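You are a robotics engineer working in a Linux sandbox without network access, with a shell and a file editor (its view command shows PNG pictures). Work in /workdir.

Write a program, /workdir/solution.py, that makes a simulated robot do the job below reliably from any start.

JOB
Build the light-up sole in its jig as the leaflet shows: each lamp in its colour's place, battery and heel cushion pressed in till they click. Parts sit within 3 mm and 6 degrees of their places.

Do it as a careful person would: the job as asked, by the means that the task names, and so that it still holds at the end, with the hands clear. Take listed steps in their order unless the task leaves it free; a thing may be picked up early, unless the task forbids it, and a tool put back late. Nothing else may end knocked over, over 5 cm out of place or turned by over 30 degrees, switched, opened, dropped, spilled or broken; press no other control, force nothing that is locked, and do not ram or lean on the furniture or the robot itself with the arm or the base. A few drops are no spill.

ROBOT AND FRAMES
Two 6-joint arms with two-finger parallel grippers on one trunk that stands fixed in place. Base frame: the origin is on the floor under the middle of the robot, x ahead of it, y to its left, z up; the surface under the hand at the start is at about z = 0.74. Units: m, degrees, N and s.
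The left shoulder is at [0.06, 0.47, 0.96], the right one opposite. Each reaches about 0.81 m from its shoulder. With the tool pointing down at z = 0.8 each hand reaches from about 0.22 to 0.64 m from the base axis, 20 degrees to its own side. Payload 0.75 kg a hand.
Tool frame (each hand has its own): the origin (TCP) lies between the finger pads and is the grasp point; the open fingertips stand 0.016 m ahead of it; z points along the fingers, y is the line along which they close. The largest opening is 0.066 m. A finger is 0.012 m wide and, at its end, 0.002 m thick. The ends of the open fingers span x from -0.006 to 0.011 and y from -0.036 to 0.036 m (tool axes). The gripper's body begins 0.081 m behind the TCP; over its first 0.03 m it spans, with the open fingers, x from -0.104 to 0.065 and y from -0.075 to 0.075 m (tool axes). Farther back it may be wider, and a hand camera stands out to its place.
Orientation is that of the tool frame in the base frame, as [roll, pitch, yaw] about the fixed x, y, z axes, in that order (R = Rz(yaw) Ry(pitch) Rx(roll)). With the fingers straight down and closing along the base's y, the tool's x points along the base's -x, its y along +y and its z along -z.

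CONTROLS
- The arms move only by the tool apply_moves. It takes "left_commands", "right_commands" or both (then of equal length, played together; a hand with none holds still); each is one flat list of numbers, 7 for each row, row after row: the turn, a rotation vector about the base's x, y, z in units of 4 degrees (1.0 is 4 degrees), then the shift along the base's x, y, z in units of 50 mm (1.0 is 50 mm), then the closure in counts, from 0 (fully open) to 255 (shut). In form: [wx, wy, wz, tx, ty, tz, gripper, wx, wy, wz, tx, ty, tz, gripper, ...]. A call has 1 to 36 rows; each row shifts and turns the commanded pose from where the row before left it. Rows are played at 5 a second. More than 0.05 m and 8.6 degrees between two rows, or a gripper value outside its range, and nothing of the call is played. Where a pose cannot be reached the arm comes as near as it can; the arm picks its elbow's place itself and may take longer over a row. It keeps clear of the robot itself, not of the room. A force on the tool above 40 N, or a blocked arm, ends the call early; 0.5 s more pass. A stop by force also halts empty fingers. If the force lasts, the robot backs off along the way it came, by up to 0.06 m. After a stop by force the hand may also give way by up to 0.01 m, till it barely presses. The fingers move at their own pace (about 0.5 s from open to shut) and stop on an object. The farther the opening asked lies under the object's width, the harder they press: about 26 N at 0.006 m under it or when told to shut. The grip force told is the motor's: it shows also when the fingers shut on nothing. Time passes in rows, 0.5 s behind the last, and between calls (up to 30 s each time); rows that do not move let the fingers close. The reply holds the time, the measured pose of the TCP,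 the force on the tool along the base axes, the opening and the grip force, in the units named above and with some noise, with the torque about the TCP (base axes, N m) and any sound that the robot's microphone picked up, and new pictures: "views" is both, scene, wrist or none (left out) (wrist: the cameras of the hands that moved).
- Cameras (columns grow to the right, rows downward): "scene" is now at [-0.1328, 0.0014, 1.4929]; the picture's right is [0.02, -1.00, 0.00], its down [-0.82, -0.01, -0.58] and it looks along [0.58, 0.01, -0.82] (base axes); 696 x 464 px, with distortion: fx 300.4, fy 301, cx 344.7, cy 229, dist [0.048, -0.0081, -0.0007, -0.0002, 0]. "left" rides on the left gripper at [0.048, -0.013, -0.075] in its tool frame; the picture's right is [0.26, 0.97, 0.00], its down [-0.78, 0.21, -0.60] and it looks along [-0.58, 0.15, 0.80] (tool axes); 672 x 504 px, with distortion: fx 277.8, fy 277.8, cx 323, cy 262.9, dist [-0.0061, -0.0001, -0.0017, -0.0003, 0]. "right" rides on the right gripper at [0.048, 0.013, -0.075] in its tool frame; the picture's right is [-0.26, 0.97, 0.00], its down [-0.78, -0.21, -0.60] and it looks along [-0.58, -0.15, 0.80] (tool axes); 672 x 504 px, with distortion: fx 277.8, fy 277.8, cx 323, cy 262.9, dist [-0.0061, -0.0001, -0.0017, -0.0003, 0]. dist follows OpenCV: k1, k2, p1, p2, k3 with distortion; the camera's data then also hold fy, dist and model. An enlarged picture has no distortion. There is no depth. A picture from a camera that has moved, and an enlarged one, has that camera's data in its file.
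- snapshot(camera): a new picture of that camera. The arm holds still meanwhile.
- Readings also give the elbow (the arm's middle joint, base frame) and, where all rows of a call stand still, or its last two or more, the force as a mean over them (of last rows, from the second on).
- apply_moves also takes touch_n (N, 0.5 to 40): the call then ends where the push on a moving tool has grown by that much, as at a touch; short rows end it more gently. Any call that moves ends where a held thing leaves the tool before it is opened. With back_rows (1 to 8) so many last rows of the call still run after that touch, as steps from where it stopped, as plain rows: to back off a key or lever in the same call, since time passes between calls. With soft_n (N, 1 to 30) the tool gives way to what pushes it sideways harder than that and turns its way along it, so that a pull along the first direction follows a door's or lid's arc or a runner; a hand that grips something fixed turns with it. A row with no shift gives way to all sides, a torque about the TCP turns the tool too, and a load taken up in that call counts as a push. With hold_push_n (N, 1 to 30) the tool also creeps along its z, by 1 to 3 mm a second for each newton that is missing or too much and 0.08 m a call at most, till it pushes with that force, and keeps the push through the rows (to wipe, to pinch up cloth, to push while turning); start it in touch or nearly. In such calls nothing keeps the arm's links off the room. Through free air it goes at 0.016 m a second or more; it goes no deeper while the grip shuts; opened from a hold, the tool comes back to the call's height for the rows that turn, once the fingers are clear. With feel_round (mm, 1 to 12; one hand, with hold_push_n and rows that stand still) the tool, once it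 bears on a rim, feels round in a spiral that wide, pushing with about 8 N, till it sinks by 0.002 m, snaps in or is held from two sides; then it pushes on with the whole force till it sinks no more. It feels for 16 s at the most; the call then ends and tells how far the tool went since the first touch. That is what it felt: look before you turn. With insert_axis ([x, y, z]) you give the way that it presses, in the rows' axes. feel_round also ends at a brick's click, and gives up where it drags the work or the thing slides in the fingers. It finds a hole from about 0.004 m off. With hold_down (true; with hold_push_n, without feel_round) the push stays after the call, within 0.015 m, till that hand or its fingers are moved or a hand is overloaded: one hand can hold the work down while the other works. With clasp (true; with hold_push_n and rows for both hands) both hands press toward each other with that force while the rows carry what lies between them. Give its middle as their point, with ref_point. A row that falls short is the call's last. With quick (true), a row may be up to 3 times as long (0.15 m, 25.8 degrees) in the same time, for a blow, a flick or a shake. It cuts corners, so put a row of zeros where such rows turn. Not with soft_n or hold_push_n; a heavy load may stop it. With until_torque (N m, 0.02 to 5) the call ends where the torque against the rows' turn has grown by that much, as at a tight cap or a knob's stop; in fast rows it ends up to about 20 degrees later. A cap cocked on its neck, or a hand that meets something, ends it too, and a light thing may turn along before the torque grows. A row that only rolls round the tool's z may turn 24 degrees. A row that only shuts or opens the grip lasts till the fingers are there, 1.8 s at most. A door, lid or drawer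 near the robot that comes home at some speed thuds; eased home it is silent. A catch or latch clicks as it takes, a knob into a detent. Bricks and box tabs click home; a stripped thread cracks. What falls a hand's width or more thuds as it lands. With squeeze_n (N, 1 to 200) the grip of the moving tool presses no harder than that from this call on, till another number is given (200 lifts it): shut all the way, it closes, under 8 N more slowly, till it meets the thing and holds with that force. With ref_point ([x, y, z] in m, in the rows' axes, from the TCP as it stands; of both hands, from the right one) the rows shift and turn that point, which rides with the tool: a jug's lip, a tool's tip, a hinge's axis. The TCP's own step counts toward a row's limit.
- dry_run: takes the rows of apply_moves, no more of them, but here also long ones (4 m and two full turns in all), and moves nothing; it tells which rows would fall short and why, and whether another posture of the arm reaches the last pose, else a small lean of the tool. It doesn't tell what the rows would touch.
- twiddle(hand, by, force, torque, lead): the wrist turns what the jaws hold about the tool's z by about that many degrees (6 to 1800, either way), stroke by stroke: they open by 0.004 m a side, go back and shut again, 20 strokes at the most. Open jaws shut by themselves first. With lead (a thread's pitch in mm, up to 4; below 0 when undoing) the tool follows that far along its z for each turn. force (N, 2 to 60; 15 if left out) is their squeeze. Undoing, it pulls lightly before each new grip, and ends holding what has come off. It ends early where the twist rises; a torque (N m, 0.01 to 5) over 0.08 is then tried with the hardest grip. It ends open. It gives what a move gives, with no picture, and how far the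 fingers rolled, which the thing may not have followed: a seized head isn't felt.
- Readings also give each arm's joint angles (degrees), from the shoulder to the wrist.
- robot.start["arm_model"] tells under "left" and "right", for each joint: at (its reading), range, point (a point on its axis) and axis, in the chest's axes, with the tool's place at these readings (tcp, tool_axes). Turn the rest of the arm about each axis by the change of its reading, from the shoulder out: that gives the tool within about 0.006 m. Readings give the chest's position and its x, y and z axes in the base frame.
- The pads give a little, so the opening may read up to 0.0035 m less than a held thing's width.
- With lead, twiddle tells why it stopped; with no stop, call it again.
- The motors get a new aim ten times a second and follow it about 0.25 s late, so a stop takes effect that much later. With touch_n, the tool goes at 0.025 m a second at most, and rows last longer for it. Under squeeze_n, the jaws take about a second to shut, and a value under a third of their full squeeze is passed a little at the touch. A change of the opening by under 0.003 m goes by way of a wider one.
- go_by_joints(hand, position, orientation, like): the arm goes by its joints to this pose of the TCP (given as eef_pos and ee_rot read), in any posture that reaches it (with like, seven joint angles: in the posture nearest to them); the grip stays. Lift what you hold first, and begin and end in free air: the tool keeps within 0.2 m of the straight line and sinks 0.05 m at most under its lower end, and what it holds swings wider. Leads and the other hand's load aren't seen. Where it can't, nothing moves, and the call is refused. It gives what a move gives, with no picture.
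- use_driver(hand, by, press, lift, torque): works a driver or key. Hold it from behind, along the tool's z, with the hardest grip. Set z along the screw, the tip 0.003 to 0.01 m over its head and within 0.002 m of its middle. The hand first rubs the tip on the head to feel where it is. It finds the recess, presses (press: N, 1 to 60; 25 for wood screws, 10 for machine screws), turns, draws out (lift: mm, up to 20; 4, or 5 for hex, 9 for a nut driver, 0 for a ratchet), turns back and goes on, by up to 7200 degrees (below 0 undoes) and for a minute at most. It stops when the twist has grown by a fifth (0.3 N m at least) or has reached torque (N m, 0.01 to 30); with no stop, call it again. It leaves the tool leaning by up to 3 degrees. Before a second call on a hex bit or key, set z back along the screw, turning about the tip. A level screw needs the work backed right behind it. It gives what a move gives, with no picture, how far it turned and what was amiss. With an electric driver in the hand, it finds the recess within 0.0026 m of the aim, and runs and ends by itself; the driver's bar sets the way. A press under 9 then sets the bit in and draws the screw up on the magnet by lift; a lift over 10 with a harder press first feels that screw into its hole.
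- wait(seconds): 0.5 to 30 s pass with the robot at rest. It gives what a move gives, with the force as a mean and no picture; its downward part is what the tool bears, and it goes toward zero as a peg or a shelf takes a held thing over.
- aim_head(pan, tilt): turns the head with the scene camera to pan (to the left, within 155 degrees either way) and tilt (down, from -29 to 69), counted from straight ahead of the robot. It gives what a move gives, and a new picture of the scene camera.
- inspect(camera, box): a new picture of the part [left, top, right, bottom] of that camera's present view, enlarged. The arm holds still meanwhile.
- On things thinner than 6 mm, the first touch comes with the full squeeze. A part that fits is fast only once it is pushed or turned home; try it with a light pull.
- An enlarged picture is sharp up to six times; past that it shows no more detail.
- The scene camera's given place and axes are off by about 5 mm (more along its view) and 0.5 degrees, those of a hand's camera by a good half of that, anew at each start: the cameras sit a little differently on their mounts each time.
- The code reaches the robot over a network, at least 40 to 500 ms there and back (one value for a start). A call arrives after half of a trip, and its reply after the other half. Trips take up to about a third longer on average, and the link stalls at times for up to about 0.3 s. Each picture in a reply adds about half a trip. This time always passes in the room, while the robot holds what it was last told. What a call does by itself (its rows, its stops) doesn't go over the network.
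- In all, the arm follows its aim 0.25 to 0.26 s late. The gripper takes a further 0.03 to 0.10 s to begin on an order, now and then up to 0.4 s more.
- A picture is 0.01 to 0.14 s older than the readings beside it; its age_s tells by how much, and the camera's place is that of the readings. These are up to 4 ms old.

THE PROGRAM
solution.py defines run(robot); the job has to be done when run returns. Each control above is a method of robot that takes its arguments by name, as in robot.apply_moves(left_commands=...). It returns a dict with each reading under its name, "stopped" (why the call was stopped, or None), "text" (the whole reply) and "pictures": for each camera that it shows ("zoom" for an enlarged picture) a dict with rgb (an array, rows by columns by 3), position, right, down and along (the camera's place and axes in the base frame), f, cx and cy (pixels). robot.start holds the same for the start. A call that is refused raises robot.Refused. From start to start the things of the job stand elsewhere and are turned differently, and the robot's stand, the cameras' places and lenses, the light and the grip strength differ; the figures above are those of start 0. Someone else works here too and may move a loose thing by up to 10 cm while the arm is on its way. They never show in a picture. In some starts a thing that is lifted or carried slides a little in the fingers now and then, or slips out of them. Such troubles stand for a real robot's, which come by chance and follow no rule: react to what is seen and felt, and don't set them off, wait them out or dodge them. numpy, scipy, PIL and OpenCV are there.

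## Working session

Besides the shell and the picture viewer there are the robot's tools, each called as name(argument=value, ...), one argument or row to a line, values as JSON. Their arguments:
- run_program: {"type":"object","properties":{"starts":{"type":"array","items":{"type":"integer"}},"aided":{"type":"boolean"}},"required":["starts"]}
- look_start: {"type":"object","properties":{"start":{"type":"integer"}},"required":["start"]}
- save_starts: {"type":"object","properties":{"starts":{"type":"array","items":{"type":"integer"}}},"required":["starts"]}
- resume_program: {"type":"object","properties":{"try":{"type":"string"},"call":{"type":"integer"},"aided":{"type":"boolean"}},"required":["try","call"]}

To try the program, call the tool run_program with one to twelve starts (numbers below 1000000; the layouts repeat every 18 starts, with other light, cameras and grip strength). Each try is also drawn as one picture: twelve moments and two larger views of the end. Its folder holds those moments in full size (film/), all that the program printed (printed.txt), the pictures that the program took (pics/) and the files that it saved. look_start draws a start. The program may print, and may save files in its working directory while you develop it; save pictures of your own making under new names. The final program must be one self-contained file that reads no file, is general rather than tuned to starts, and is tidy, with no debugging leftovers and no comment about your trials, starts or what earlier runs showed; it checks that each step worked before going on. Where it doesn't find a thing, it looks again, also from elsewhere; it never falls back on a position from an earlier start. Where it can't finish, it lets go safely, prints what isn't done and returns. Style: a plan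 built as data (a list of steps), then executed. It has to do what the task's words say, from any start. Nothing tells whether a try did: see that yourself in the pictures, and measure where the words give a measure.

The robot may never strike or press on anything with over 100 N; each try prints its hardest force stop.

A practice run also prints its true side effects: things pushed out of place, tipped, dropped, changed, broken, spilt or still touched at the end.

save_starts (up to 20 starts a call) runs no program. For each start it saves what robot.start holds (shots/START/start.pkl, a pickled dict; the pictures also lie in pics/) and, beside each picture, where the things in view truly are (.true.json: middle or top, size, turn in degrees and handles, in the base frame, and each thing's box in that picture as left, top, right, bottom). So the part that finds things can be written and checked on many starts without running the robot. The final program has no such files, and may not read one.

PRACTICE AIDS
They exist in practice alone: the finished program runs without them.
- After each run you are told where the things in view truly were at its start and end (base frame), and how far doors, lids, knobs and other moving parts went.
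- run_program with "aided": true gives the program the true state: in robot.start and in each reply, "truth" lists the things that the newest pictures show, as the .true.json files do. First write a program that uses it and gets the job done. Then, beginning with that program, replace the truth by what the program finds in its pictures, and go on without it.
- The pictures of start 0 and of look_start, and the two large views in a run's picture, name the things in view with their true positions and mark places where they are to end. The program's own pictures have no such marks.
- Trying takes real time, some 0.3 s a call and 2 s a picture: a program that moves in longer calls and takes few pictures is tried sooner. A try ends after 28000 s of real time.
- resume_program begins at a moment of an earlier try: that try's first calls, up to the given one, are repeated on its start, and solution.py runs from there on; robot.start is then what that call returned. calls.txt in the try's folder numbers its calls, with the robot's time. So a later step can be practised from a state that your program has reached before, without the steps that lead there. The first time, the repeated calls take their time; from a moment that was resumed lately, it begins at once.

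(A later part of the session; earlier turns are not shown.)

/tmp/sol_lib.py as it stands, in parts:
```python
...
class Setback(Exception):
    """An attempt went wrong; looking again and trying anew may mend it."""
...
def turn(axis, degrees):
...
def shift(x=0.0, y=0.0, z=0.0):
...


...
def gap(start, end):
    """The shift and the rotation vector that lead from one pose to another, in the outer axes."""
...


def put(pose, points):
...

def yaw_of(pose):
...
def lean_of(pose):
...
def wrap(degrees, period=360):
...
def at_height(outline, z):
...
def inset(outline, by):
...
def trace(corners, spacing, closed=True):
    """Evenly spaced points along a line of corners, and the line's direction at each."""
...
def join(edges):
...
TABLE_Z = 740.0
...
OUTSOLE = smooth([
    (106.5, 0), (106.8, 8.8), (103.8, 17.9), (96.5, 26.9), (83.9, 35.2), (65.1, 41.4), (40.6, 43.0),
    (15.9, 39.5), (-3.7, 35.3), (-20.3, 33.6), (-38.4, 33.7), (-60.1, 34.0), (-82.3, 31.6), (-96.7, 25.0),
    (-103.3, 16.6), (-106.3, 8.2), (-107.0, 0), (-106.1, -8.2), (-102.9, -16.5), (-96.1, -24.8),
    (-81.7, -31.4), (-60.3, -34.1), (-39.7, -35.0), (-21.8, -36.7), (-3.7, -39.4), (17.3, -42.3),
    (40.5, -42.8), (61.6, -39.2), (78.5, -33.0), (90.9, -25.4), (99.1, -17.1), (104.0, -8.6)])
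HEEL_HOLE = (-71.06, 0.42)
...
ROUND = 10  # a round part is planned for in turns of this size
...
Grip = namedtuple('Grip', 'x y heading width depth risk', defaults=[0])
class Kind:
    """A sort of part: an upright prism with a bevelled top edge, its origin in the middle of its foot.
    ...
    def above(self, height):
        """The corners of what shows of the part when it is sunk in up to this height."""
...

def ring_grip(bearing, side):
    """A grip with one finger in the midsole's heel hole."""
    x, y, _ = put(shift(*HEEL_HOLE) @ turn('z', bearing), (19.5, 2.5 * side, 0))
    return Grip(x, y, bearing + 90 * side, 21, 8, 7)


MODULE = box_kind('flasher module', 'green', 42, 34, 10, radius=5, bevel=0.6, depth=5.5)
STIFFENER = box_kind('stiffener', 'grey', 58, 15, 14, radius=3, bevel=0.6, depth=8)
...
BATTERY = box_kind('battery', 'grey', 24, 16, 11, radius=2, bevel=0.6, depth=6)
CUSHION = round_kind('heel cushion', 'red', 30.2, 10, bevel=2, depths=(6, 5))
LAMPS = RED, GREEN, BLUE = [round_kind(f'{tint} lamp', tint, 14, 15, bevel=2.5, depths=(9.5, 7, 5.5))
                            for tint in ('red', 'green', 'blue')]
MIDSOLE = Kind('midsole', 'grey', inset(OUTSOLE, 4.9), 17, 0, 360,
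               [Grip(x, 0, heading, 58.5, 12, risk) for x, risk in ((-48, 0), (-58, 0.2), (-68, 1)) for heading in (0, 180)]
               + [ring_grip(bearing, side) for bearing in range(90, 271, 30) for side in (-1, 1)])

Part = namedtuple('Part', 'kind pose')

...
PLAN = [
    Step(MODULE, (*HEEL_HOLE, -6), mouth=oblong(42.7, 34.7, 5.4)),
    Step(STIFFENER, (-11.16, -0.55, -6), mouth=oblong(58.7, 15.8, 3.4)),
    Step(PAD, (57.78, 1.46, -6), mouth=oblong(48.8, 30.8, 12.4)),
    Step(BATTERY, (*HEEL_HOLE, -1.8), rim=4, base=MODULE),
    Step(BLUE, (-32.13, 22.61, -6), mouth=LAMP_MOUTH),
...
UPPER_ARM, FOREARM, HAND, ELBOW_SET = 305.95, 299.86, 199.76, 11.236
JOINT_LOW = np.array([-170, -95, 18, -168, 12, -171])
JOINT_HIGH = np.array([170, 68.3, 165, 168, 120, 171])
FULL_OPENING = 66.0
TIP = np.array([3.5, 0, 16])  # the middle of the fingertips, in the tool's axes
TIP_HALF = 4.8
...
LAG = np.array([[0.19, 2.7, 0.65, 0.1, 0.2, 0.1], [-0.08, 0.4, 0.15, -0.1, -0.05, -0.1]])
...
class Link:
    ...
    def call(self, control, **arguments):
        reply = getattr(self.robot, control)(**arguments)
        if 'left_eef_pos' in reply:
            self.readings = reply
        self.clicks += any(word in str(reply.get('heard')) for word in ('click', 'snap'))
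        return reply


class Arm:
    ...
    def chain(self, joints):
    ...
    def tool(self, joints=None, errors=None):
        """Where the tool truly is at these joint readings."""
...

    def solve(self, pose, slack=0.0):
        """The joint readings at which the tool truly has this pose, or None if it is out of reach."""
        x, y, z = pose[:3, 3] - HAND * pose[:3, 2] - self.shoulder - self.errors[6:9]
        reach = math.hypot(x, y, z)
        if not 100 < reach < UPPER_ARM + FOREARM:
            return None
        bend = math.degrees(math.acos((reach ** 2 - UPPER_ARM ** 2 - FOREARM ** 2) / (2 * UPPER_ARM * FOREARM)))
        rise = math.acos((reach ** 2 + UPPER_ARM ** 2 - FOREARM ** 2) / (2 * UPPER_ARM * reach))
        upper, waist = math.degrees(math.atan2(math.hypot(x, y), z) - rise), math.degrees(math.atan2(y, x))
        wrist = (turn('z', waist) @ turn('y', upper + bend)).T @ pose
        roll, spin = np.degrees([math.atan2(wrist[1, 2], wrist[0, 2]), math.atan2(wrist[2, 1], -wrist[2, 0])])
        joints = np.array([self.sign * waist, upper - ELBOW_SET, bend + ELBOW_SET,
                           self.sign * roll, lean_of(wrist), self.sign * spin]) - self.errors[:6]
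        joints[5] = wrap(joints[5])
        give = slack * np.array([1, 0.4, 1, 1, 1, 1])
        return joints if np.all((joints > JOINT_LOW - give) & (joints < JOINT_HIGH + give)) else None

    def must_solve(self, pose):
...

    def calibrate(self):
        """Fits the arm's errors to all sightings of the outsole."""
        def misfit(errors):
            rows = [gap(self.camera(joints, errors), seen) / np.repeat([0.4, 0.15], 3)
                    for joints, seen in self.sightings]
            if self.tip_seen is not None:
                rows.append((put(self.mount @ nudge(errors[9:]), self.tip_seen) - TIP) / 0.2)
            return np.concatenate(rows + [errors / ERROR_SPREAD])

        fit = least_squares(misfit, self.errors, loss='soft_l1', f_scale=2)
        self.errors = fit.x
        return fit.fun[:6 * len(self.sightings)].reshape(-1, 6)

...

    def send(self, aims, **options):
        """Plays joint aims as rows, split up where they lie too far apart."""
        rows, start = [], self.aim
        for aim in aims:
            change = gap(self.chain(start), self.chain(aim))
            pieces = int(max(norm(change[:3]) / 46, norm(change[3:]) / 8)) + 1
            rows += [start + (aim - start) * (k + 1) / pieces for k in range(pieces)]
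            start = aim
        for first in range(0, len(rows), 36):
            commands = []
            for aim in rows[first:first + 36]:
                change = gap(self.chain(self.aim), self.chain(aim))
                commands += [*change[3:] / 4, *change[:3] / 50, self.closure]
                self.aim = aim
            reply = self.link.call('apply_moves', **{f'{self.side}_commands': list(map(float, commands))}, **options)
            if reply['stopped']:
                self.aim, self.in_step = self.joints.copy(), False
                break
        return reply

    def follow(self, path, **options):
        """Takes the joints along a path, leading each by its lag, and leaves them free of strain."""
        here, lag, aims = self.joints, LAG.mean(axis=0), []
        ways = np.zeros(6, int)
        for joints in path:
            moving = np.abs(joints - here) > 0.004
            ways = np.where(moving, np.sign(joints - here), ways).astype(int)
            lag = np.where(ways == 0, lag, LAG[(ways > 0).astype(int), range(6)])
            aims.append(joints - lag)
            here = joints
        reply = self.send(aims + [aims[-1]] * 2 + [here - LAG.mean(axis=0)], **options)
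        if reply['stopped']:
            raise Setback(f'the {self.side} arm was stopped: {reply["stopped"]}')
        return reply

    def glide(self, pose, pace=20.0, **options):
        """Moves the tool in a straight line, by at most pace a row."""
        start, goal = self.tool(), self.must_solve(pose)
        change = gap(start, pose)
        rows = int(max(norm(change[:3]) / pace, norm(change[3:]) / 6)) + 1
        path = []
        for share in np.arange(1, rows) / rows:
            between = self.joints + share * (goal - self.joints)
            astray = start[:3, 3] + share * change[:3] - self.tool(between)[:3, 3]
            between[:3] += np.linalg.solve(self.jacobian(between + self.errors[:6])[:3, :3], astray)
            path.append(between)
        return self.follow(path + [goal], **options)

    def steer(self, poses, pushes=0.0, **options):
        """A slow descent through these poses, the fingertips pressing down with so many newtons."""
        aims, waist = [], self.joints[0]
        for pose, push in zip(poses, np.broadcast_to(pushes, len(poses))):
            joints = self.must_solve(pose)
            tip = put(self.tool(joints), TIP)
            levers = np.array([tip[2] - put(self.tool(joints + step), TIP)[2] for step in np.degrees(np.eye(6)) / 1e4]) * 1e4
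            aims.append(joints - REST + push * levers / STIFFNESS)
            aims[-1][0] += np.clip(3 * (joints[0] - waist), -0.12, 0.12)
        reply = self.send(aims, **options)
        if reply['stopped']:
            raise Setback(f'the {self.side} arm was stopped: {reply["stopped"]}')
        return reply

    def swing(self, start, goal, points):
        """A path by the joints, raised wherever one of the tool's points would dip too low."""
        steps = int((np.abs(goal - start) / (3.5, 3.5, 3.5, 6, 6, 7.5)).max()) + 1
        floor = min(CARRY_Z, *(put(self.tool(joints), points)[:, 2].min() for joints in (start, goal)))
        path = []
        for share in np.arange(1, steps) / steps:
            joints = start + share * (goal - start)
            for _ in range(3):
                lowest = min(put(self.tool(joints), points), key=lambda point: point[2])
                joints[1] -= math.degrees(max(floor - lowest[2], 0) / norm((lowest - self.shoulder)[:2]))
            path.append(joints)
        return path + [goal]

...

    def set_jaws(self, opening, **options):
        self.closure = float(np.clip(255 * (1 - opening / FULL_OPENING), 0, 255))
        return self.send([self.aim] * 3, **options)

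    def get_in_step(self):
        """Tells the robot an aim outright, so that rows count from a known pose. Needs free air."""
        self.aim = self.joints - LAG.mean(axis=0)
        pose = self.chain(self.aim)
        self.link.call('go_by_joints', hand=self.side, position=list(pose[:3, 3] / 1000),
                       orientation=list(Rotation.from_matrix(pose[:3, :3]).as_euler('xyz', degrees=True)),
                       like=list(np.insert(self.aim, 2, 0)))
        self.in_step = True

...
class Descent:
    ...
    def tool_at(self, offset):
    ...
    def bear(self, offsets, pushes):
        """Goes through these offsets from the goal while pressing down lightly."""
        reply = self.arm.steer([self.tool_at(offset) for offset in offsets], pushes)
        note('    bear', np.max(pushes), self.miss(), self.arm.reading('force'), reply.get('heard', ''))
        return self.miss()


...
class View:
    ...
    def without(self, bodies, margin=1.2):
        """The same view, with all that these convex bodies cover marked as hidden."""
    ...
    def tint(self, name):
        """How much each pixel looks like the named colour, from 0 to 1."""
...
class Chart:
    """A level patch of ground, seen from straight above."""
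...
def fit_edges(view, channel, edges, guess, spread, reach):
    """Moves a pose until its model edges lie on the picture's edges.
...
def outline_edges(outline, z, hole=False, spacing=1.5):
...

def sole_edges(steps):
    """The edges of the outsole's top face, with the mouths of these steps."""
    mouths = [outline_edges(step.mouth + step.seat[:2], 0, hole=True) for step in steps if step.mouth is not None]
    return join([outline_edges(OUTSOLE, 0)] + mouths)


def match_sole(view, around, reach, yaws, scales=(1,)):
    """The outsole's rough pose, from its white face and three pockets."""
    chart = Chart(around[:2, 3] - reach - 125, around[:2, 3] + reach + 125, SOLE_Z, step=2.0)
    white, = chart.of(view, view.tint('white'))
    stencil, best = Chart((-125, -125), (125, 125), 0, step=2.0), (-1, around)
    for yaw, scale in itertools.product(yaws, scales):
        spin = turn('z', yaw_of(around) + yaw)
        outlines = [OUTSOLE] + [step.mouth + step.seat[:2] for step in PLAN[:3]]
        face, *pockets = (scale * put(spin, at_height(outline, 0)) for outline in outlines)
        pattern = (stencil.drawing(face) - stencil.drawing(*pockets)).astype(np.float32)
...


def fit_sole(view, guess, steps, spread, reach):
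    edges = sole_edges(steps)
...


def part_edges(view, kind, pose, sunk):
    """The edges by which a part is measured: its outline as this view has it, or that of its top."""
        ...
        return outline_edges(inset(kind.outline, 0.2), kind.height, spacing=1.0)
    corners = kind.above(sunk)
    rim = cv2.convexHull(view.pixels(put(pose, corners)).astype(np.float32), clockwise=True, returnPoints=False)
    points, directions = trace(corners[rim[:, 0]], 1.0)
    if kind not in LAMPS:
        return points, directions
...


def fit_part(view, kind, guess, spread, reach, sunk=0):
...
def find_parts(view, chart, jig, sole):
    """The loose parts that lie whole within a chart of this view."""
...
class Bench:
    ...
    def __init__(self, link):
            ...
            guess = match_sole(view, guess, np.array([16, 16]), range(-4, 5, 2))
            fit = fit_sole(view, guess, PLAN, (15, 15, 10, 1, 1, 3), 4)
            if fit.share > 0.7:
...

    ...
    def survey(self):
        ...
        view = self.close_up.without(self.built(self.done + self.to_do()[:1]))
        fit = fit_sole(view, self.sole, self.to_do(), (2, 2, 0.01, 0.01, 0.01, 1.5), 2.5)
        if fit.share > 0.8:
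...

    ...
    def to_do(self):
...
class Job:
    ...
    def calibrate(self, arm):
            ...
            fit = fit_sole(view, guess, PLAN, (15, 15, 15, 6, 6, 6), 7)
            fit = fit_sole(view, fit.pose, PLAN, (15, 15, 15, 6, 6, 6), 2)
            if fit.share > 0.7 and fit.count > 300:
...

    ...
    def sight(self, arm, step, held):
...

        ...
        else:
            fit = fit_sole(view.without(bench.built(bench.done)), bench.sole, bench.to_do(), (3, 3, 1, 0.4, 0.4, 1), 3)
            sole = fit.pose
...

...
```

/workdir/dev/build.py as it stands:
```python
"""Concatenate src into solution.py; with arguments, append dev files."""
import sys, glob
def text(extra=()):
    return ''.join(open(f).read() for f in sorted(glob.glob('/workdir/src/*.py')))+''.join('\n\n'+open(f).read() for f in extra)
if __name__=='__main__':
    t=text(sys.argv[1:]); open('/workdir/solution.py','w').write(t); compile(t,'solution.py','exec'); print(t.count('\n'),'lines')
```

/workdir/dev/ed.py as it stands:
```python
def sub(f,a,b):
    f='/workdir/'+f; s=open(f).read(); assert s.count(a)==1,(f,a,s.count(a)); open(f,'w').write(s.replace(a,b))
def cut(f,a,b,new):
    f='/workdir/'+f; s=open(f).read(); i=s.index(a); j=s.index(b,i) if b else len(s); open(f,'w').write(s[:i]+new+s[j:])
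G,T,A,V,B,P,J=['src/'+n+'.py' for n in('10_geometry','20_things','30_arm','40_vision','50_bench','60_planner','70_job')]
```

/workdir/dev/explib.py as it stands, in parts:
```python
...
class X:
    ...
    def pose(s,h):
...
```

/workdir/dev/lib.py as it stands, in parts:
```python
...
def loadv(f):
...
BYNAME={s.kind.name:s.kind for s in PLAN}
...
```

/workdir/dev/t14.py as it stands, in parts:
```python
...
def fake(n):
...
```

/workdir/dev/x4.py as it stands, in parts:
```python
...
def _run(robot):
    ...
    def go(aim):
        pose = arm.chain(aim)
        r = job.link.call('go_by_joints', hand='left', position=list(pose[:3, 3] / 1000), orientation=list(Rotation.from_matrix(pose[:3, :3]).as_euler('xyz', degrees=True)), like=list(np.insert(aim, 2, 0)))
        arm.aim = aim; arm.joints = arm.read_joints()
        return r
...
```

View /tmp/a.png

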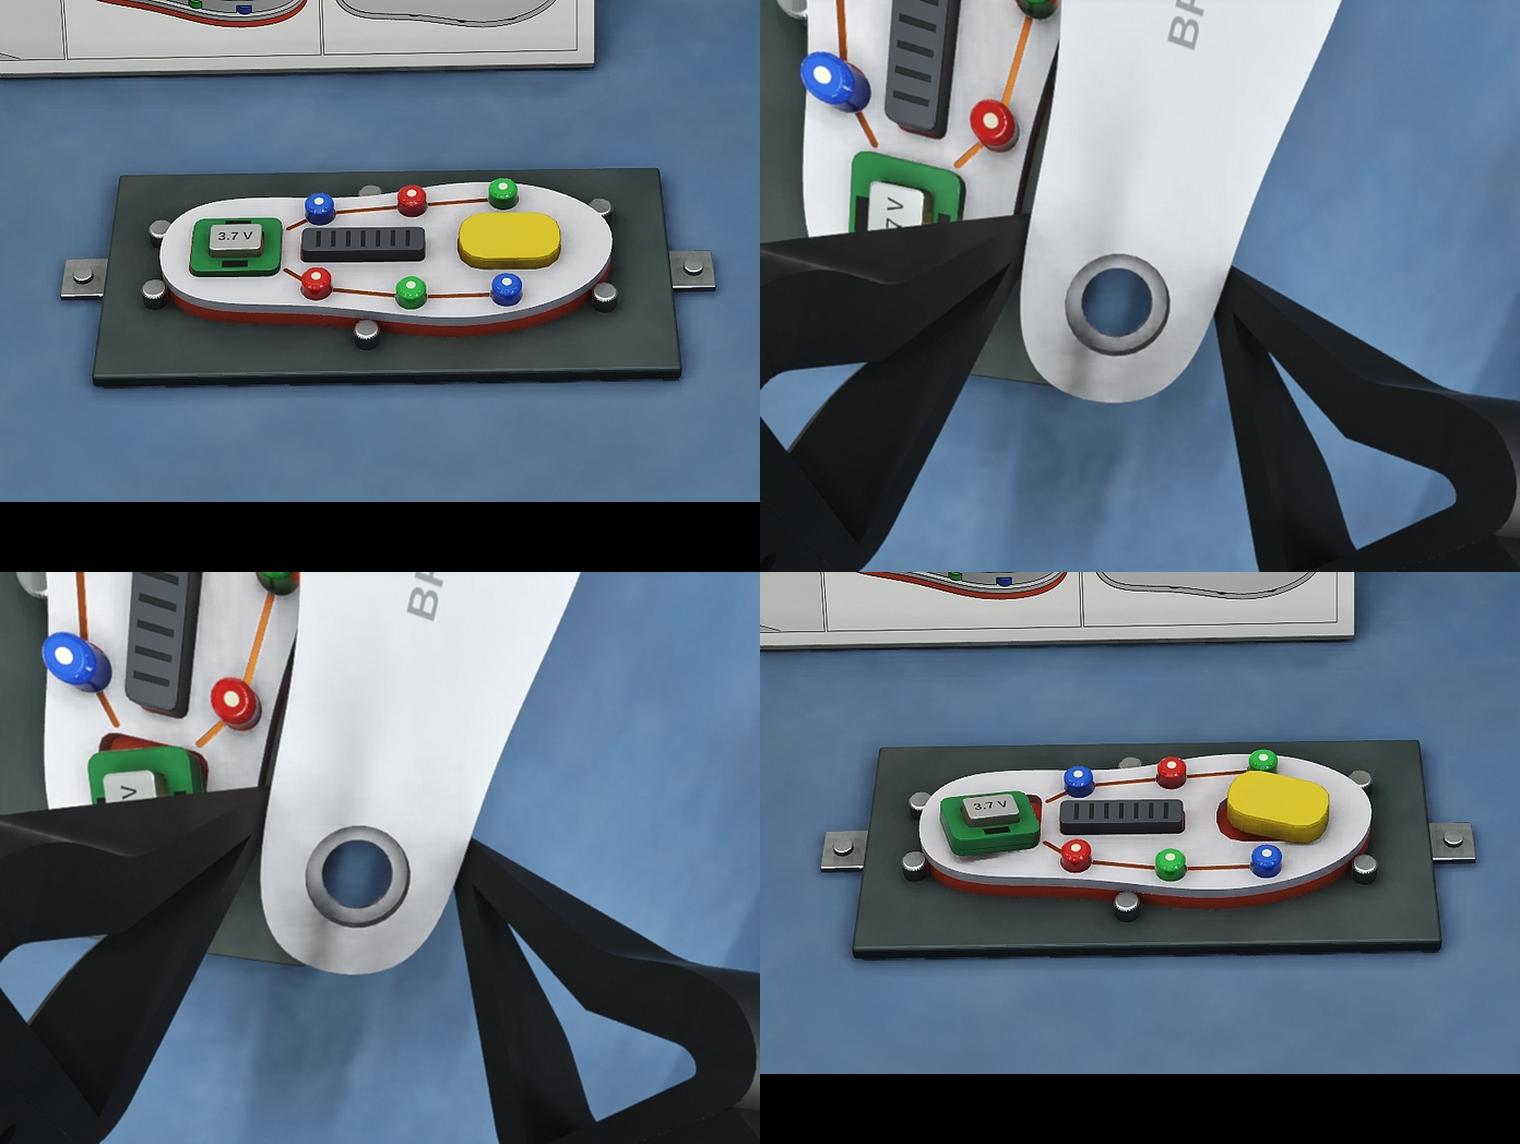

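```bash
cd /workdir; for d in runs/019* runs/020* runs/021*; do echo $d; awk '/PLAN midsole.*True/{p=1} /PLAN heel/{p=0} p' $d/notes.txt | grep "PLAN\|base\|bear\|SET\|rise mid\|PRESS" | cut -c1-120 | head -16; done 2>&1 | head -130
```

```text
runs/019_start3
[400] PLAN midsole left True 2.03 58.5 tilt 25.0 [ 50.61  53.45  66.39  23.82  42.84 125.81] [ 30.36  59.97  48.49  25.2
[425] base 0.98 44 [-0.67  0.37 -0.04 -0.02  0.02 -0.36]
[431]     bear 1.5 [-0.68  1.07 -4.6   0.54  0.23  0.13] [-14.1   7.6   3.1] 
[432]     bear 1.5 [-0.55  1.26 -5.37  0.74  0.36 -0.03] [-18.    9.    4.3] 
[433]     bear 1.5 [ 0.09  0.44 -5.67  0.6   0.35  0.09] [-10.2   5.7   5.2] 
[433] SET midsole 9 [ 0.09  0.44 -5.67  0.6   0.35  0.09]
runs/020_start10
[419] PLAN midsole right True 3.44 58.5 tilt 43.0 [23.54 49.45 84.3  30.16 76.24 35.15] [33.79 66.42 43.31 41.68 51.92 9
[436] base 0.99 72 [-0.42 -0.67 -0.11 -0.05  0.09  0.43]
[442]     bear 1.5 [-0.65 -0.59 -5.   -0.2   0.07 -0.  ] [8.9 5.6 3.5] 
[443]     bear 1.5 [-0.56 -0.79 -5.04 -0.22 -0.03  0.15] [8.3 5.5 4.5] 
[443] SET midsole 9 [-0.56 -0.79 -5.04 -0.22 -0.03  0.15]
runs/020_start11
runs/020_start12
[397] PLAN midsole left True 2.51 58.5 tilt 38.0 [ 51.37  56.24  65.86  45.31  34.85 112.71] [ 30.02  64.41  44.27  41.9
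[412] base 0.98 51 [-1.07 -0.66 -0.12 -0.18  0.06 -0.73]
[418]     bear 1.5 [-0.19  1.73 -5.52  0.63  0.15 -0.06] [-6.1  3.1  4.6] 
[419]     bear 1.5 [ 0.18  1.21 -5.65  0.54  0.06  0.05] [-8.8  5.   5.6] 
[419] SET midsole 9 [ 0.18  1.21 -5.65  0.54  0.06  0.05]
runs/020_start7
[379] PLAN midsole left True 2.02 58.5 tilt 25.0 [48.02 60.34 52.   28.47 63.8  99.75] [ 29.57  61.64  44.91  25.82  64.
[394] base 0.98 50 [-0.54  0.05 -0.46 -0.08  0.1  -0.64]
[400]     bear 1.5 [-0.53  1.13 -4.46  0.38  0.5   0.05] [-15.    7.6   4. ] 
[401]     bear 1.5 [-0.25  1.11 -4.62  0.46  0.48 -0.07] [-8.   4.3  5. ] 
[402]     bear 1.5 [-0.06  0.95 -8.27  0.74  0.66 -0.01] [-7.   4.   2.8] 
[403]     bear 1.5 [ 0.02  1.11 -8.6   0.76  0.7  -0.07] [-0.7  1.2  4. ] 
[403] SET midsole 9 [ 0.02  1.11 -8.6   0.76  0.7  -0.07]
runs/020_start8
runs/020_start9
runs/021_start13
[453] PLAN midsole left True 0.27 58.5 tilt 25.0 12 66.0 [391.7  -41.46 740.  ] [43.79 58.69 55.42 28.81 60.62 93.58] [2
[471] base 0.97 37 [-0.27 -0.73 -0.49 -0.08  0.11 -0.01]
[477]     bear 1.5 [-1.58  0.91 -6.49  0.4   0.23  0.08] [-14.1   5.3   3.2] 
[478]     bear 1.5 [-1.57  0.8  -6.95  0.44  0.3   0.  ] [-10.5   5.    2.1] 
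[479]     bear 1.5 [-0.9   0.68 -8.1   0.53  0.38  0.02] [-5.9  2.6  2.4] 
[480]     bear 1.5 [-0.15  0.04 -7.71  0.49  0.32 -0.07] [-3.9  0.3  1.8] 
[480] SET midsole 9 [-0.15  0.04 -7.71  0.49  0.32 -0.07]
[486] rise midsole 0.97 0.1 0.34 0.89
runs/021_start18
[424] PLAN midsole left True 11.13 21 tilt 25.0 8 34 [480.69 -89.78 740.  ] [  53.94   62.44   47.18  -23.76   58.72 -11
[437] base 0.98 117 [ 0.68  0.47 -0.07 -0.24  0.01  0.02]
[443]     bear 1.5 [-0.99  0.13 -5.23 -0.1   0.71  0.05] [-7.6  5.2  2.9] 
[444]     bear 1.5 [-0.82  0.16 -7.19  0.01  0.93  0.13] [-12.    8.9   1.9] 
[445]     bear 1.5 [-0.94  0.04 -7.38  0.06  0.99 -0.06] [-8.8  6.7  2.7] 
[445] SET midsole 9.0 [-0.94  0.04 -7.38  0.06  0.99 -0.06]
[451] rise midsole 0.97 -0.57 -0.06 0.78
runs/021_start19
[421] PLAN midsole left True 0.36 58.5 tilt 25.0 12 66.0 [ 344.85 -141.71  740.  ] [ 57.56  54.34  64.8   18.74  41.5  1
[435] base 0.97 34 [ 0.    0.75  0.09  0.    0.   -0.02]
[441]     bear 1.5 [ 0.5   0.58 -2.46  0.35  0.34  0.1 ] [-21.2  10.6   4.1] 
[442]     bear 1.5 [-0.45  0.72 -6.54  0.69  0.31 -0.23] [-15.5   9.3   3.3] 
[443]     bear 1.5 [-0.47  0.74 -7.95  0.86  0.2  -0.31] [-11.    5.7   2.3] 
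[444]     bear 1.5 [ 0.53  0.39 -8.6   0.8   0.4  -0.14] [ 2.8 -2.8  2.3] 
[444] SET midsole 9 [ 0.53  0.39 -8.6   0.8   0.4  -0.14]
[450] rise midsole 0.98 0.02 0.52 0.63
runs/021_start22
runs/021_start24
runs/021_start26
[494] PLAN midsole left True 0.33 58.5 tilt 25.0 12 66.0 [ 336.07 -143.84  740.  ] [ 57.11  56.64  60.    22.73  47.37 1
[508] base 1.0 48 [ 0.14  1.64 -0.5  -0.09  0.09 -0.18]
[514]     bear 1.5 [ 0.33 -0.8  -3.86  0.37  0.53  0.04] [-10.3   5.6   2.2] 
[515]     bear 1.5 [ 0.3  -0.68 -4.15  0.38  0.47 -0.15] [-13.5   6.9   5.2] 
[516]     bear 1.5 [ 0.25 -1.04 -4.27  0.14  0.44 -0.12] [-6.9  3.2  4.5] 
[517]     bear 1.5 [ 0.18 -1.15 -4.42  0.06  0.43 -0.01] [14.  -8.   5.6] 
[518]     bear 1.5 [-0.03 -0.55 -4.15  0.26  0.53 -0.01] [-10.3   5.    3. ] 
[519]     bear 1.5 [-0.09 -0.06 -4.49  0.3   0.57 -0.18] [ 7.6 -5.2  5.2] 
[520]     bear 1.5 [-0.25  0.19 -4.62  0.31  0.48  0.31] [-6.8  2.4  3.3] 
[520] SET midsole 9 [-0.25  0.19 -4.62  0.31  0.48  0.31]
[523] base 0.97 37 [ 0.54  1.27 -0.52 -0.1   0.1   0.18]
[529]     bear 1.5 [ 1.57 -0.59  1.49 -0.22 -0.06  0.1 ] [14.4 -5.9 13.5] 
[530]     bear 1.5 [ 1.41 -1.18  1.55 -0.29 -0.14  0.02] [ 1.9 -0.3  8.3] 
[531]     bear 1.5 [ 1.06 -1.14  1.31 -0.22 -0.25  0.03] [ 1.7 -1.5  8. ] 
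[532]     bear 1.5 [-0.15 -0.72  1.58 -0.32 -0.17  0.19] [ 0.6 -1.   6.5] 
[533]     bear 1.5 [-0.87 -0.54  1.5  -0.26 -0.01  0.11] [-7.8  3.9  7.9] 
runs/021_start27
[450] PLAN midsole left True 0.42 58.5 tilt 25.0 12 66.0 [ 345.19 -138.33  740.  ] [ 57.69  54.64  63.81  20.9   41.45 1
[472] base 0.98 41 [-0.08 -0.41 -0.71 -0.12  0.16 -0.03]
[478]     bear 1.5 [-1.85  0.75 -5.03  0.38 -0.19 -0.15] [-7.5  2.3  2.1] 
[479]     bear 1.5 [-1.53  0.2  -5.53  0.42  0.04 -0.07] [-10.1   3.7   4.7] 
[480]     bear 1.5 [-1.14  0.18 -5.57  0.42 -0.02 -0.09] [-10.5   3.3   3.8] 
[480] SET midsole 9 [-1.14  0.18 -5.57  0.42 -0.02 -0.09]
[486] rise midsole 0.98 -0.49 0.11 1.25
runs/021_start29
[450] PLAN midsole left True 0.73 58.5 tilt 38.0 12 66.0 [ 340.66 -144.15  740.  ] [ 56.27  51.83  75.95  46.13  27.72 1
[462] base 0.93 42 [ 0.69 -0.75  0.3  -0.04  0.01 -0.1 ]
[468]     bear 1.5 [-1.12  2.08 -8.95  0.92  0.06  0.01] [-17.9  10.2   4.7] 
[468] SET midsole 9 [-1.12  2.08 -8.95  0.92  0.06  0.01]
[474] rise midsole 0.96 -0.51 -0.13 0.94
```

```bash
cd /workdir/dev; ls ../shots; cat > v.py <<'E'
from t14 import *
for n in range(18):
    b=fake(n)
    if b is None: print(n,'none'); continue
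    m=[p for p in b.loose if p.kind is MIDSOLE]
    print(n,b.sole[:2,3],round(yaw_of(b.sole),1),[(p.pose[:2,3],round(yaw_of(p.pose))) for p in m])
E
python3 v.py; (python3 t14.py 0 1 2 3 4 5 6 7 8 > /tmp/o1 &  python3 t14.py 9 10 11 12 13 14 15 16 17 > /tmp/o2; wait); cat /tmp/o1 /tmp/o2
```

```text
0
1
10
11
12
13
14
15
16
17
2
3
4
5
6
7
8
9
0 [605.  30.] -90.0 [(array([ 610., -269.]), -93)]
1 [555.  30.] -90.0 [(array([ 371., -213.]), 112)]
2 [555. 130.] -90.0 [(array([ 571., -237.]), 46)]
3 [555.  30.] -90.0 [(array([ 582., -268.]), -107)]
4 [555. -20.] -90.0 [(array([ 532., -341.]), -84)]
5 [555. -70.] -90.0 [(array([ 719., -402.]), 175)]
6 [555. 130.] -90.0 [(array([ 709., -225.]), 54)]
7 [555.  30.] -90.0 [(array([ 543., -382.]), -179)]
8 [555.  30.] -90.0 [(array([ 702., -304.]), 97)]
9 [555. 130.] -90.0 [(array([ 649., -262.]), 85)]
10 [555. -70.] -90.0 [(array([ 607., -300.]), -2)]
11 [555. -20.] -90.0 [(array([ 671., -322.]), 113)]
12 [555. -20.] -90.0 [(array([ 516., -308.]), 119)]
13 [555. 130.] -90.0 [(array([ 574., -269.]), -143)]
14 [555.  30.] -90.0 [(array([ 747., -295.]), -11)]
15 [555. 230.] -90.0 [(array([ 674., -166.]), 28)]
16 [555. 130.] -90.0 [(array([ 499., -290.]), -124)]
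17 [555. 130.] -90.0 [(array([ 573., -224.]), -164)]
0 (12): flaL1 stiL6 forL6R3 batL1 redR5L3 redL3 redR11* redL1 redL1 redR2 midR14L11* heeL1 8
1 (12): flaL1 stiL2 forL4R1 batL1 redR4L1 redL1 redR2 redR2 redR1 redR1 midR3L0 heeL3 3
2 (12): flaL1 stiL1 forL1 batL1 redL1 redL1 redL1 redL1 redL1 redL1 midR3L0 heeL1 2
3 (11): flaL1 stiL2 forL4R1 batL1 redR4L1 redR3 redR3 redR2 redR1 red? midR3L0 heeL1 4
4 (12): flaL1 stiR5 forL6fR1 batL1 redL3 redR1 redR1 redL1 redR1 redR1 midR3L1 heeL1 4
5 (12): flaL3 stiL4R1 forL4R1 batL3 redR1 redR1 redR1 redR1 redR1 redR1 midR4 heeR1 2
6 (12): [red 8] flaL1 stiL1 forL1 batL1 redL1 redR3L1 redL1 redL1 redL1 redL1 midR4L1 heeL1 4
7 (12): flaL1 stiL2 forL4R1 batL1 redL1 redR3 redR2 redL1 redL1 redR1 midR3L0 heeL1 3
8 (12): flaL2 stiL3 forL3R1 batL1 redL3 redL2 redR2 redL1 redR1 redR1 midR6*L0 heeL1 3
9 (12): flaL1 stiL1 forL1 batL1 redR3L1 redL1 redR4L1 redL3 redL1 redL2 midR4L0 heeL1 4
10 (11): flaL5L3 stiR1 forL3R1 batL3 redR1 redR1 redR1 redR1 redR1 red? midR4R2 heeL1 4
11 (12): flaL1 stiR4 forL4R1 batL1 redL3 redR1 redR3 redR1 redR1 redR1 midR6*L1 heeL1 4
12 (12): flaL2 stiR4 forL3R1 batL1 redR3 redR1 redR1 redR1 redR1 redR1 midR3L1 heeL1 4
13 (12): flaL1 stiL1 forL2 batL1 redL1 redR4L1 redL1 redL2 redL1 redR3 midR3L0 heeL1 3
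14 (12): flaL1 stiL2 forL5R1 batL1 redR3L1 redR3 redR3 redR2 redL1 redR1 midR4L0 heeL1 4
15 (12): flaL1 stiL1 forL1 batL1 redL1 redL1 redL1 redL1 redL1 redL1 midR5fL1 heeL1 2
16 (12): flaL1 stiL1 forL2 batL1 redL1 redL1 redL1 redL1 redR4L1 redR3 midR3L0 heeL1 3
17 (12): flaL2 stiL1 forL2 batL1 redR4L1 redL1 redR3L1 redL1 redL1 redL1 midR3L0 heeL1 4
```

```bash
cd /workdir/dev; rm -rf /tmp/src_v2; cp -r ../src /tmp/src_v2; cat > v.py <<'E'
from ed import *
# ---- things
cut(T,"def ring_grip","MODULE =",'''def ring_grip(bearing, side):
    """A grip with one finger in the midsole's heel hole: good for sliding it, not for lifting it."""
    x, y, _ = put(shift(*HEEL_HOLE) @ turn('z', bearing), (19.5, 2.5 * side, 0))
    return Grip(x, y, bearing + 90 * side, 21, 8)


''')
cut(T,"MIDSOLE = Kind","Part = named",'''MIDSOLE = Kind('midsole', 'grey', inset(OUTSOLE, 4.9), 17, 0, 360, [
    Grip(x, 0, heading + skew, 58.5, 12, risk) for heading in (0, 180)
    for x, skew, risk in ((-48, 0, 0), (-58, 0, 0.2), (-68, 0, 1), (-70, -9, 3), (-70, 9, 3))])
RING_GRIPS = [ring_grip(bearing, side) for bearing in range(90, 271, 30) for side in (-1, 1)]

''')
# ---- arm
sub(A,"FULL_OPENING = 66.0\n","JOINT_SLACK = np.array([3.5, 1.4, 3.5, 3.5, 3.5, 3.5])  # what planning keeps in reserve beyond these\nFULL_OPENING = 66.0\n")
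sub(A,'''        reply = getattr(self.robot, control)(**arguments)
''','''        try:
            reply = getattr(self.robot, control)(**arguments)
        except self.robot.Refused as refusal:
            raise Setback(f'{control} was refused: {refusal}') from refusal
''')
cut(A,"    def solve(","    def calibrate",'''    def unchain(self, pose):
        """The joint readings at which the tool truly has this pose, whatever the joints' ranges."""
        x, y, z = pose[:3, 3] - HAND * pose[:3, 2] - self.shoulder - self.errors[6:9]
        reach = min(max(math.hypot(x, y, z), 50), UPPER_ARM + FOREARM - 0.01)
        bend = math.degrees(math.acos((reach ** 2 - UPPER_ARM ** 2 - FOREARM ** 2) / (2 * UPPER_ARM * FOREARM)))
        rise = math.acos((reach ** 2 + UPPER_ARM ** 2 - FOREARM ** 2) / (2 * UPPER_ARM * reach))
        upper, waist = math.degrees(math.atan2(math.hypot(x, y), z) - rise), math.degrees(math.atan2(y, x))
        wrist = (turn('z', waist) @ turn('y', upper + bend)).T @ pose
        roll, spin = np.degrees([math.atan2(wrist[1, 2], wrist[0, 2]), math.atan2(wrist[2, 1], -wrist[2, 0])])
        return wrap(np.array([self.sign * waist, upper - ELBOW_SET, bend + ELBOW_SET,
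                              self.sign * roll, lean_of(wrist), self.sign * spin]) - self.errors[:6])

    def solve(self, pose):
        """The joint readings for a pose that is well within reach, else None."""
        joints = self.unchain(pose)
        return joints if np.all((joints > JOINT_LOW) & (joints < JOINT_HIGH)) else None

    def nearest(self, pose, near=0):
        """The joint readings that come closest to a pose, within half a turn of those given."""
        joints = near + wrap(self.unchain(pose) - near)
        return np.clip(joints, JOINT_LOW - JOINT_SLACK, JOINT_HIGH + JOINT_SLACK)

''')
cut(A,"        for first in range(0, len(rows), 36):","    def follow",'''        for first in range(0, len(rows), 36):
            batch, commands = [self.aim] + rows[first:first + 36], []
            for before, aim in zip(batch, batch[1:]):
                change = gap(self.chain(before), self.chain(aim))
                commands += [*change[3:] / 4, *change[:3] / 50, self.closure]
            reply = self.link.call('apply_moves', **{f'{self.side}_commands': list(map(float, commands))})
            self.aim = batch[-1]
            if reply['stopped']:
                self.aim, self.in_step = self.joints.copy(), False
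                raise Setback(f'the {self.side} arm was {reply["stopped"]}')

''')
sub(A,"def send(self, aims, **options):","def send(self, aims):")
sub(A,"def follow(self, path, **options):","def follow(self, path):")
cut(A,"        reply = self.send(aims + [aims[-1]]","    def glide",'''        self.send(aims + [aims[-1]] * 2 + [here - LAG.mean(axis=0)])

''')
sub(A,"def glide(self, pose, pace=20.0, **options):","def glide(self, pose, pace=20.0):")
sub(A,'''        start, goal = self.tool(), self.must_solve(pose)
        change = gap(start, pose)
''','''        start, goal = self.tool(), self.nearest(pose, self.joints)
        change = gap(start, self.tool(goal))
''')
sub(A,"return self.follow(path + [goal], **options)","self.follow(path + [goal])")
sub(A,"def steer(self, poses, pushes=0.0, **options):","def steer(self, poses, pushes=0.0):")
sub(A,'''            joints = self.must_solve(pose)
            tip =''','''            joints = self.nearest(pose, self.joints)
            if norm(gap(self.tool(joints), pose)) > 2:
                raise Setback(f'the {self.side} arm cannot reach that far')
            tip =''')
cut(A,"        reply = self.send(aims, **options)","    def swing","        self.send(aims)\n\n")
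sub(A,"def set_jaws(self, opening, **options):","def set_jaws(self, opening):")
sub(A,"return self.send([self.aim] * 3, **options)","self.send([self.aim] * 3)")
sub(A,'''        self.aim = self.joints - LAG.mean(axis=0)
        pose = self.chain(self.aim)
''','''        aim = self.joints - LAG.mean(axis=0)
        pose = self.chain(aim)
''')
sub(A,'''like=list(np.insert(self.aim, 2, 0)))
        self.in_step = True''','''like=list(np.insert(aim, 2, 0)))
        self.aim, self.in_step = aim, True''')
sub(A,"reply = self.arm.steer([self.tool_at(offset)","self.arm.steer([self.tool_at(offset)")
sub(A,", reply.get('heard', ''))",")")
# ---- vision
cut(V,"def sole_edges","def match_sole",'''def silhouette(view, pose, corners, hole=False, spacing=1.0):
    """The edges that outline a convex body in this view."""
    pixels = view.pixels(put(pose, corners)).astype(np.float32)
    return trace(corners[cv2.convexHull(pixels, clockwise=not hole, returnPoints=False)[:, 0]], spacing)


def sole_edges(view, pose, done):
    """The edges of the outsole's white face: its outline, its pockets, and the parts that are in them."""
    edges = [outline_edges(OUTSOLE, 0)]
    for step in PLAN:
        if step.mouth is not None:
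            corners = at_height(step.mouth + step.seat[:2], 0)
            if step in done:
                corners = np.vstack([corners, step.kind.above(step.depth) + step.seat])
            edges.append(silhouette(view, pose, corners, hole=True, spacing=1.5))
    return join(edges)


''')
cut(V,"def fit_sole","def part_edges",'''def fit_sole(view, guess, spread, reach, done=()):
    return fit_edges(view, view.tint('white'), lambda pose: sole_edges(view, pose, done), guess, spread, reach)


''')
cut(V,"    corners = kind.above(sunk)\n","    if kind not in LAMPS","    points, directions = silhouette(view, pose, kind.above(sunk))\n")
sub(B,"fit_sole(view, guess, PLAN, (15","fit_sole(view, guess, (15")
sub(B,"fit_sole(view, self.sole, self.to_do(), (2","fit_sole(view, self.sole, (2")
sub(J,"fit_sole(view, guess, PLAN, (15","fit_sole(view, guess, (15")
sub(J,"fit_sole(view, fit.pose, PLAN, (15","fit_sole(view, fit.pose, (15")
sub(J,"fit_sole(view.without(bench.built(bench.done)), bench.sole, bench.to_do(), (3, 3, 1, 0.4, 0.4, 1), 3)","fit_sole(view, bench.sole, (3, 3, 1, 0.4, 0.4, 1), 3, bench.done)")
E
python3 v.py; cat > t16.py <<'E'
from lib import *
import re
rows=[]
for f in sorted(glob.glob('../runs/021_start*/v*_hover.pkl')):
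    v,d=loadv(f); kind=BYNAME[d['kind']]
    if kind in (BATTERY,CUSHION): continue
    done=PLAN[:d['done']]
    if d['done']<10 and kind is MIDSOLE: continue
    v=v.without([put(d['tool']@d['held'],kind.corners)])
    built=[put(d['sole']@shift(*s.seat),s.kind.above(s.depth)) for s in done]
    a=fit_sole(v.without(built),d['sole'],(3,3,1,.4,.4,1),3)
    b=fit_sole(v,d['sole'],(3,3,1,.4,.4,1),3,done)
    seat=shift(*PLAN[d['done']].seat)
    ga,gb=gap(d['sole']@seat,a.pose@seat),gap(d['sole']@seat,b.pose@seat)
    if kind is MIDSOLE or b.share<0.7 or norm(ga[:2]-gb[:2])>0.5: print(f[8:],kind.name,round(a.share,2),a.count,ga[[0,1,2,5]],round(b.share,2),b.count,gb[[0,1,2,5]])
    rows.append((b.share,norm(ga[:2]-gb[:2])))
print(np.percentile(rows,[0,10,50,90,100],axis=0).T)
E
python3 t16.py
```

```text
021_start13/v0471_hover.pkl midsole 0.97 37 [-0.27 -0.73 -0.49 -0.01] 0.84 224 [-0.44 -0.36 -0.02 -0.  ]
021_start18/v0437_hover.pkl midsole 0.98 117 [ 0.68  0.47 -0.08  0.02] 0.91 512 [ 0.64  0.32 -0.    0.03]
021_start19/v0356_hover.pkl green lamp 0.99 75 [ 0.1   0.25  0.02 -0.04] 0.95 451 [-0.11 -0.21 -0.22 -0.14]
021_start19/v0435_hover.pkl midsole 0.97 34 [ 0.    0.75  0.09 -0.02] 0.91 224 [ 0.5   0.53 -0.88  0.18]
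021_start26/v0508_hover.pkl midsole 0.97 77 [ 0.15  0.55 -0.44 -0.08] 0.92 226 [ 0.36  0.3  -1.04  0.07]
021_start26/v0523_hover.pkl midsole 0.92 49 [ 0.49  0.29 -0.24  0.3 ] 0.86 204 [ 0.63  0.21 -0.61  0.51]
021_start27/v0472_hover.pkl midsole 0.98 42 [-0.08 -0.41 -0.7  -0.03] 0.92 242 [-0.12 -0.4  -1.06  0.06]
021_start29/v0462_hover.pkl midsole 0.93 42 [ 0.69 -0.75  0.3  -0.1 ] 0.86 260 [ 0.39 -0.61  0.95 -0.28]
[[0.84 0.9  0.96 1.   1.  ]
 [0.   0.   0.04 0.26 0.55]]
```

```bash
cd /workdir/dev; cat > t17.py <<'E'
from t14 import *
import re
E_=[]
for d in sorted(glob.glob('../runs/021_start*')):
    n=int(d.split('start')[1]); b=fake(n%18); b.span=(-700,700); truth=b.loose
    fs=sorted(glob.glob(d+'/v*_scene.pkl'))[2:4]
    for f in fs:
        v,_=loadv(f); chart=Chart((200,-700),(880,700),TABLE_Z+8)
        for score,p in find_parts(v,chart,b.jig,[b.outsole]):
            t=min(truth,key=lambda t:norm(t.pose[:2,3]-p.pose[:2,3]))
            if norm(t.pose[:2,3]-p.pose[:2,3])>15 or p.kind.repeat==ROUND: continue
            fit=fit_part(v,p.kind,p.pose,(3,3,.01,.01,.01,8),2.5)
            e=[wrap(yaw_of(q)-yaw_of(t.pose),180) for q in (p.pose,fit.pose)]
            E_.append((p.kind.name,*e,fit.share,*(fit.pose-p.pose)[:2,3]))
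for k in BYNAME:
    a=np.array([e[1:] for e in E_ if e[0]==k])
    if len(a): print(k,len(a),'rms',np.sqrt((a**2).mean(0)),'max',np.abs(a).max(0),'minshare',a[:,2].min())
E
python3 t17.py
```

```text
flasher module 10 rms [5.92 0.43 0.96 0.33 0.39] max [11.    0.79  1.    0.55  0.78] minshare 0.808641975308642
stiffener 10 rms [3.33 0.44 0.85 0.6  0.42] max [7.   0.69 0.9  1.23 0.9 ] minshare 0.7365269461077845
forefoot pad 8 rms [3.22 1.83 0.98 0.33 0.22] max [6.   4.09 1.   0.59 0.34] minshare 0.8518518518518519
battery 8 rms [4.95 0.63 1.   0.3  0.38] max [8.   1.19 1.   0.67 0.55] minshare 0.9866666666666667
midsole 8 rms [1.46 0.53 0.97 1.86 0.84] max [3.   1.33 0.98 2.16 1.32] minshare 0.9556135770234987
```

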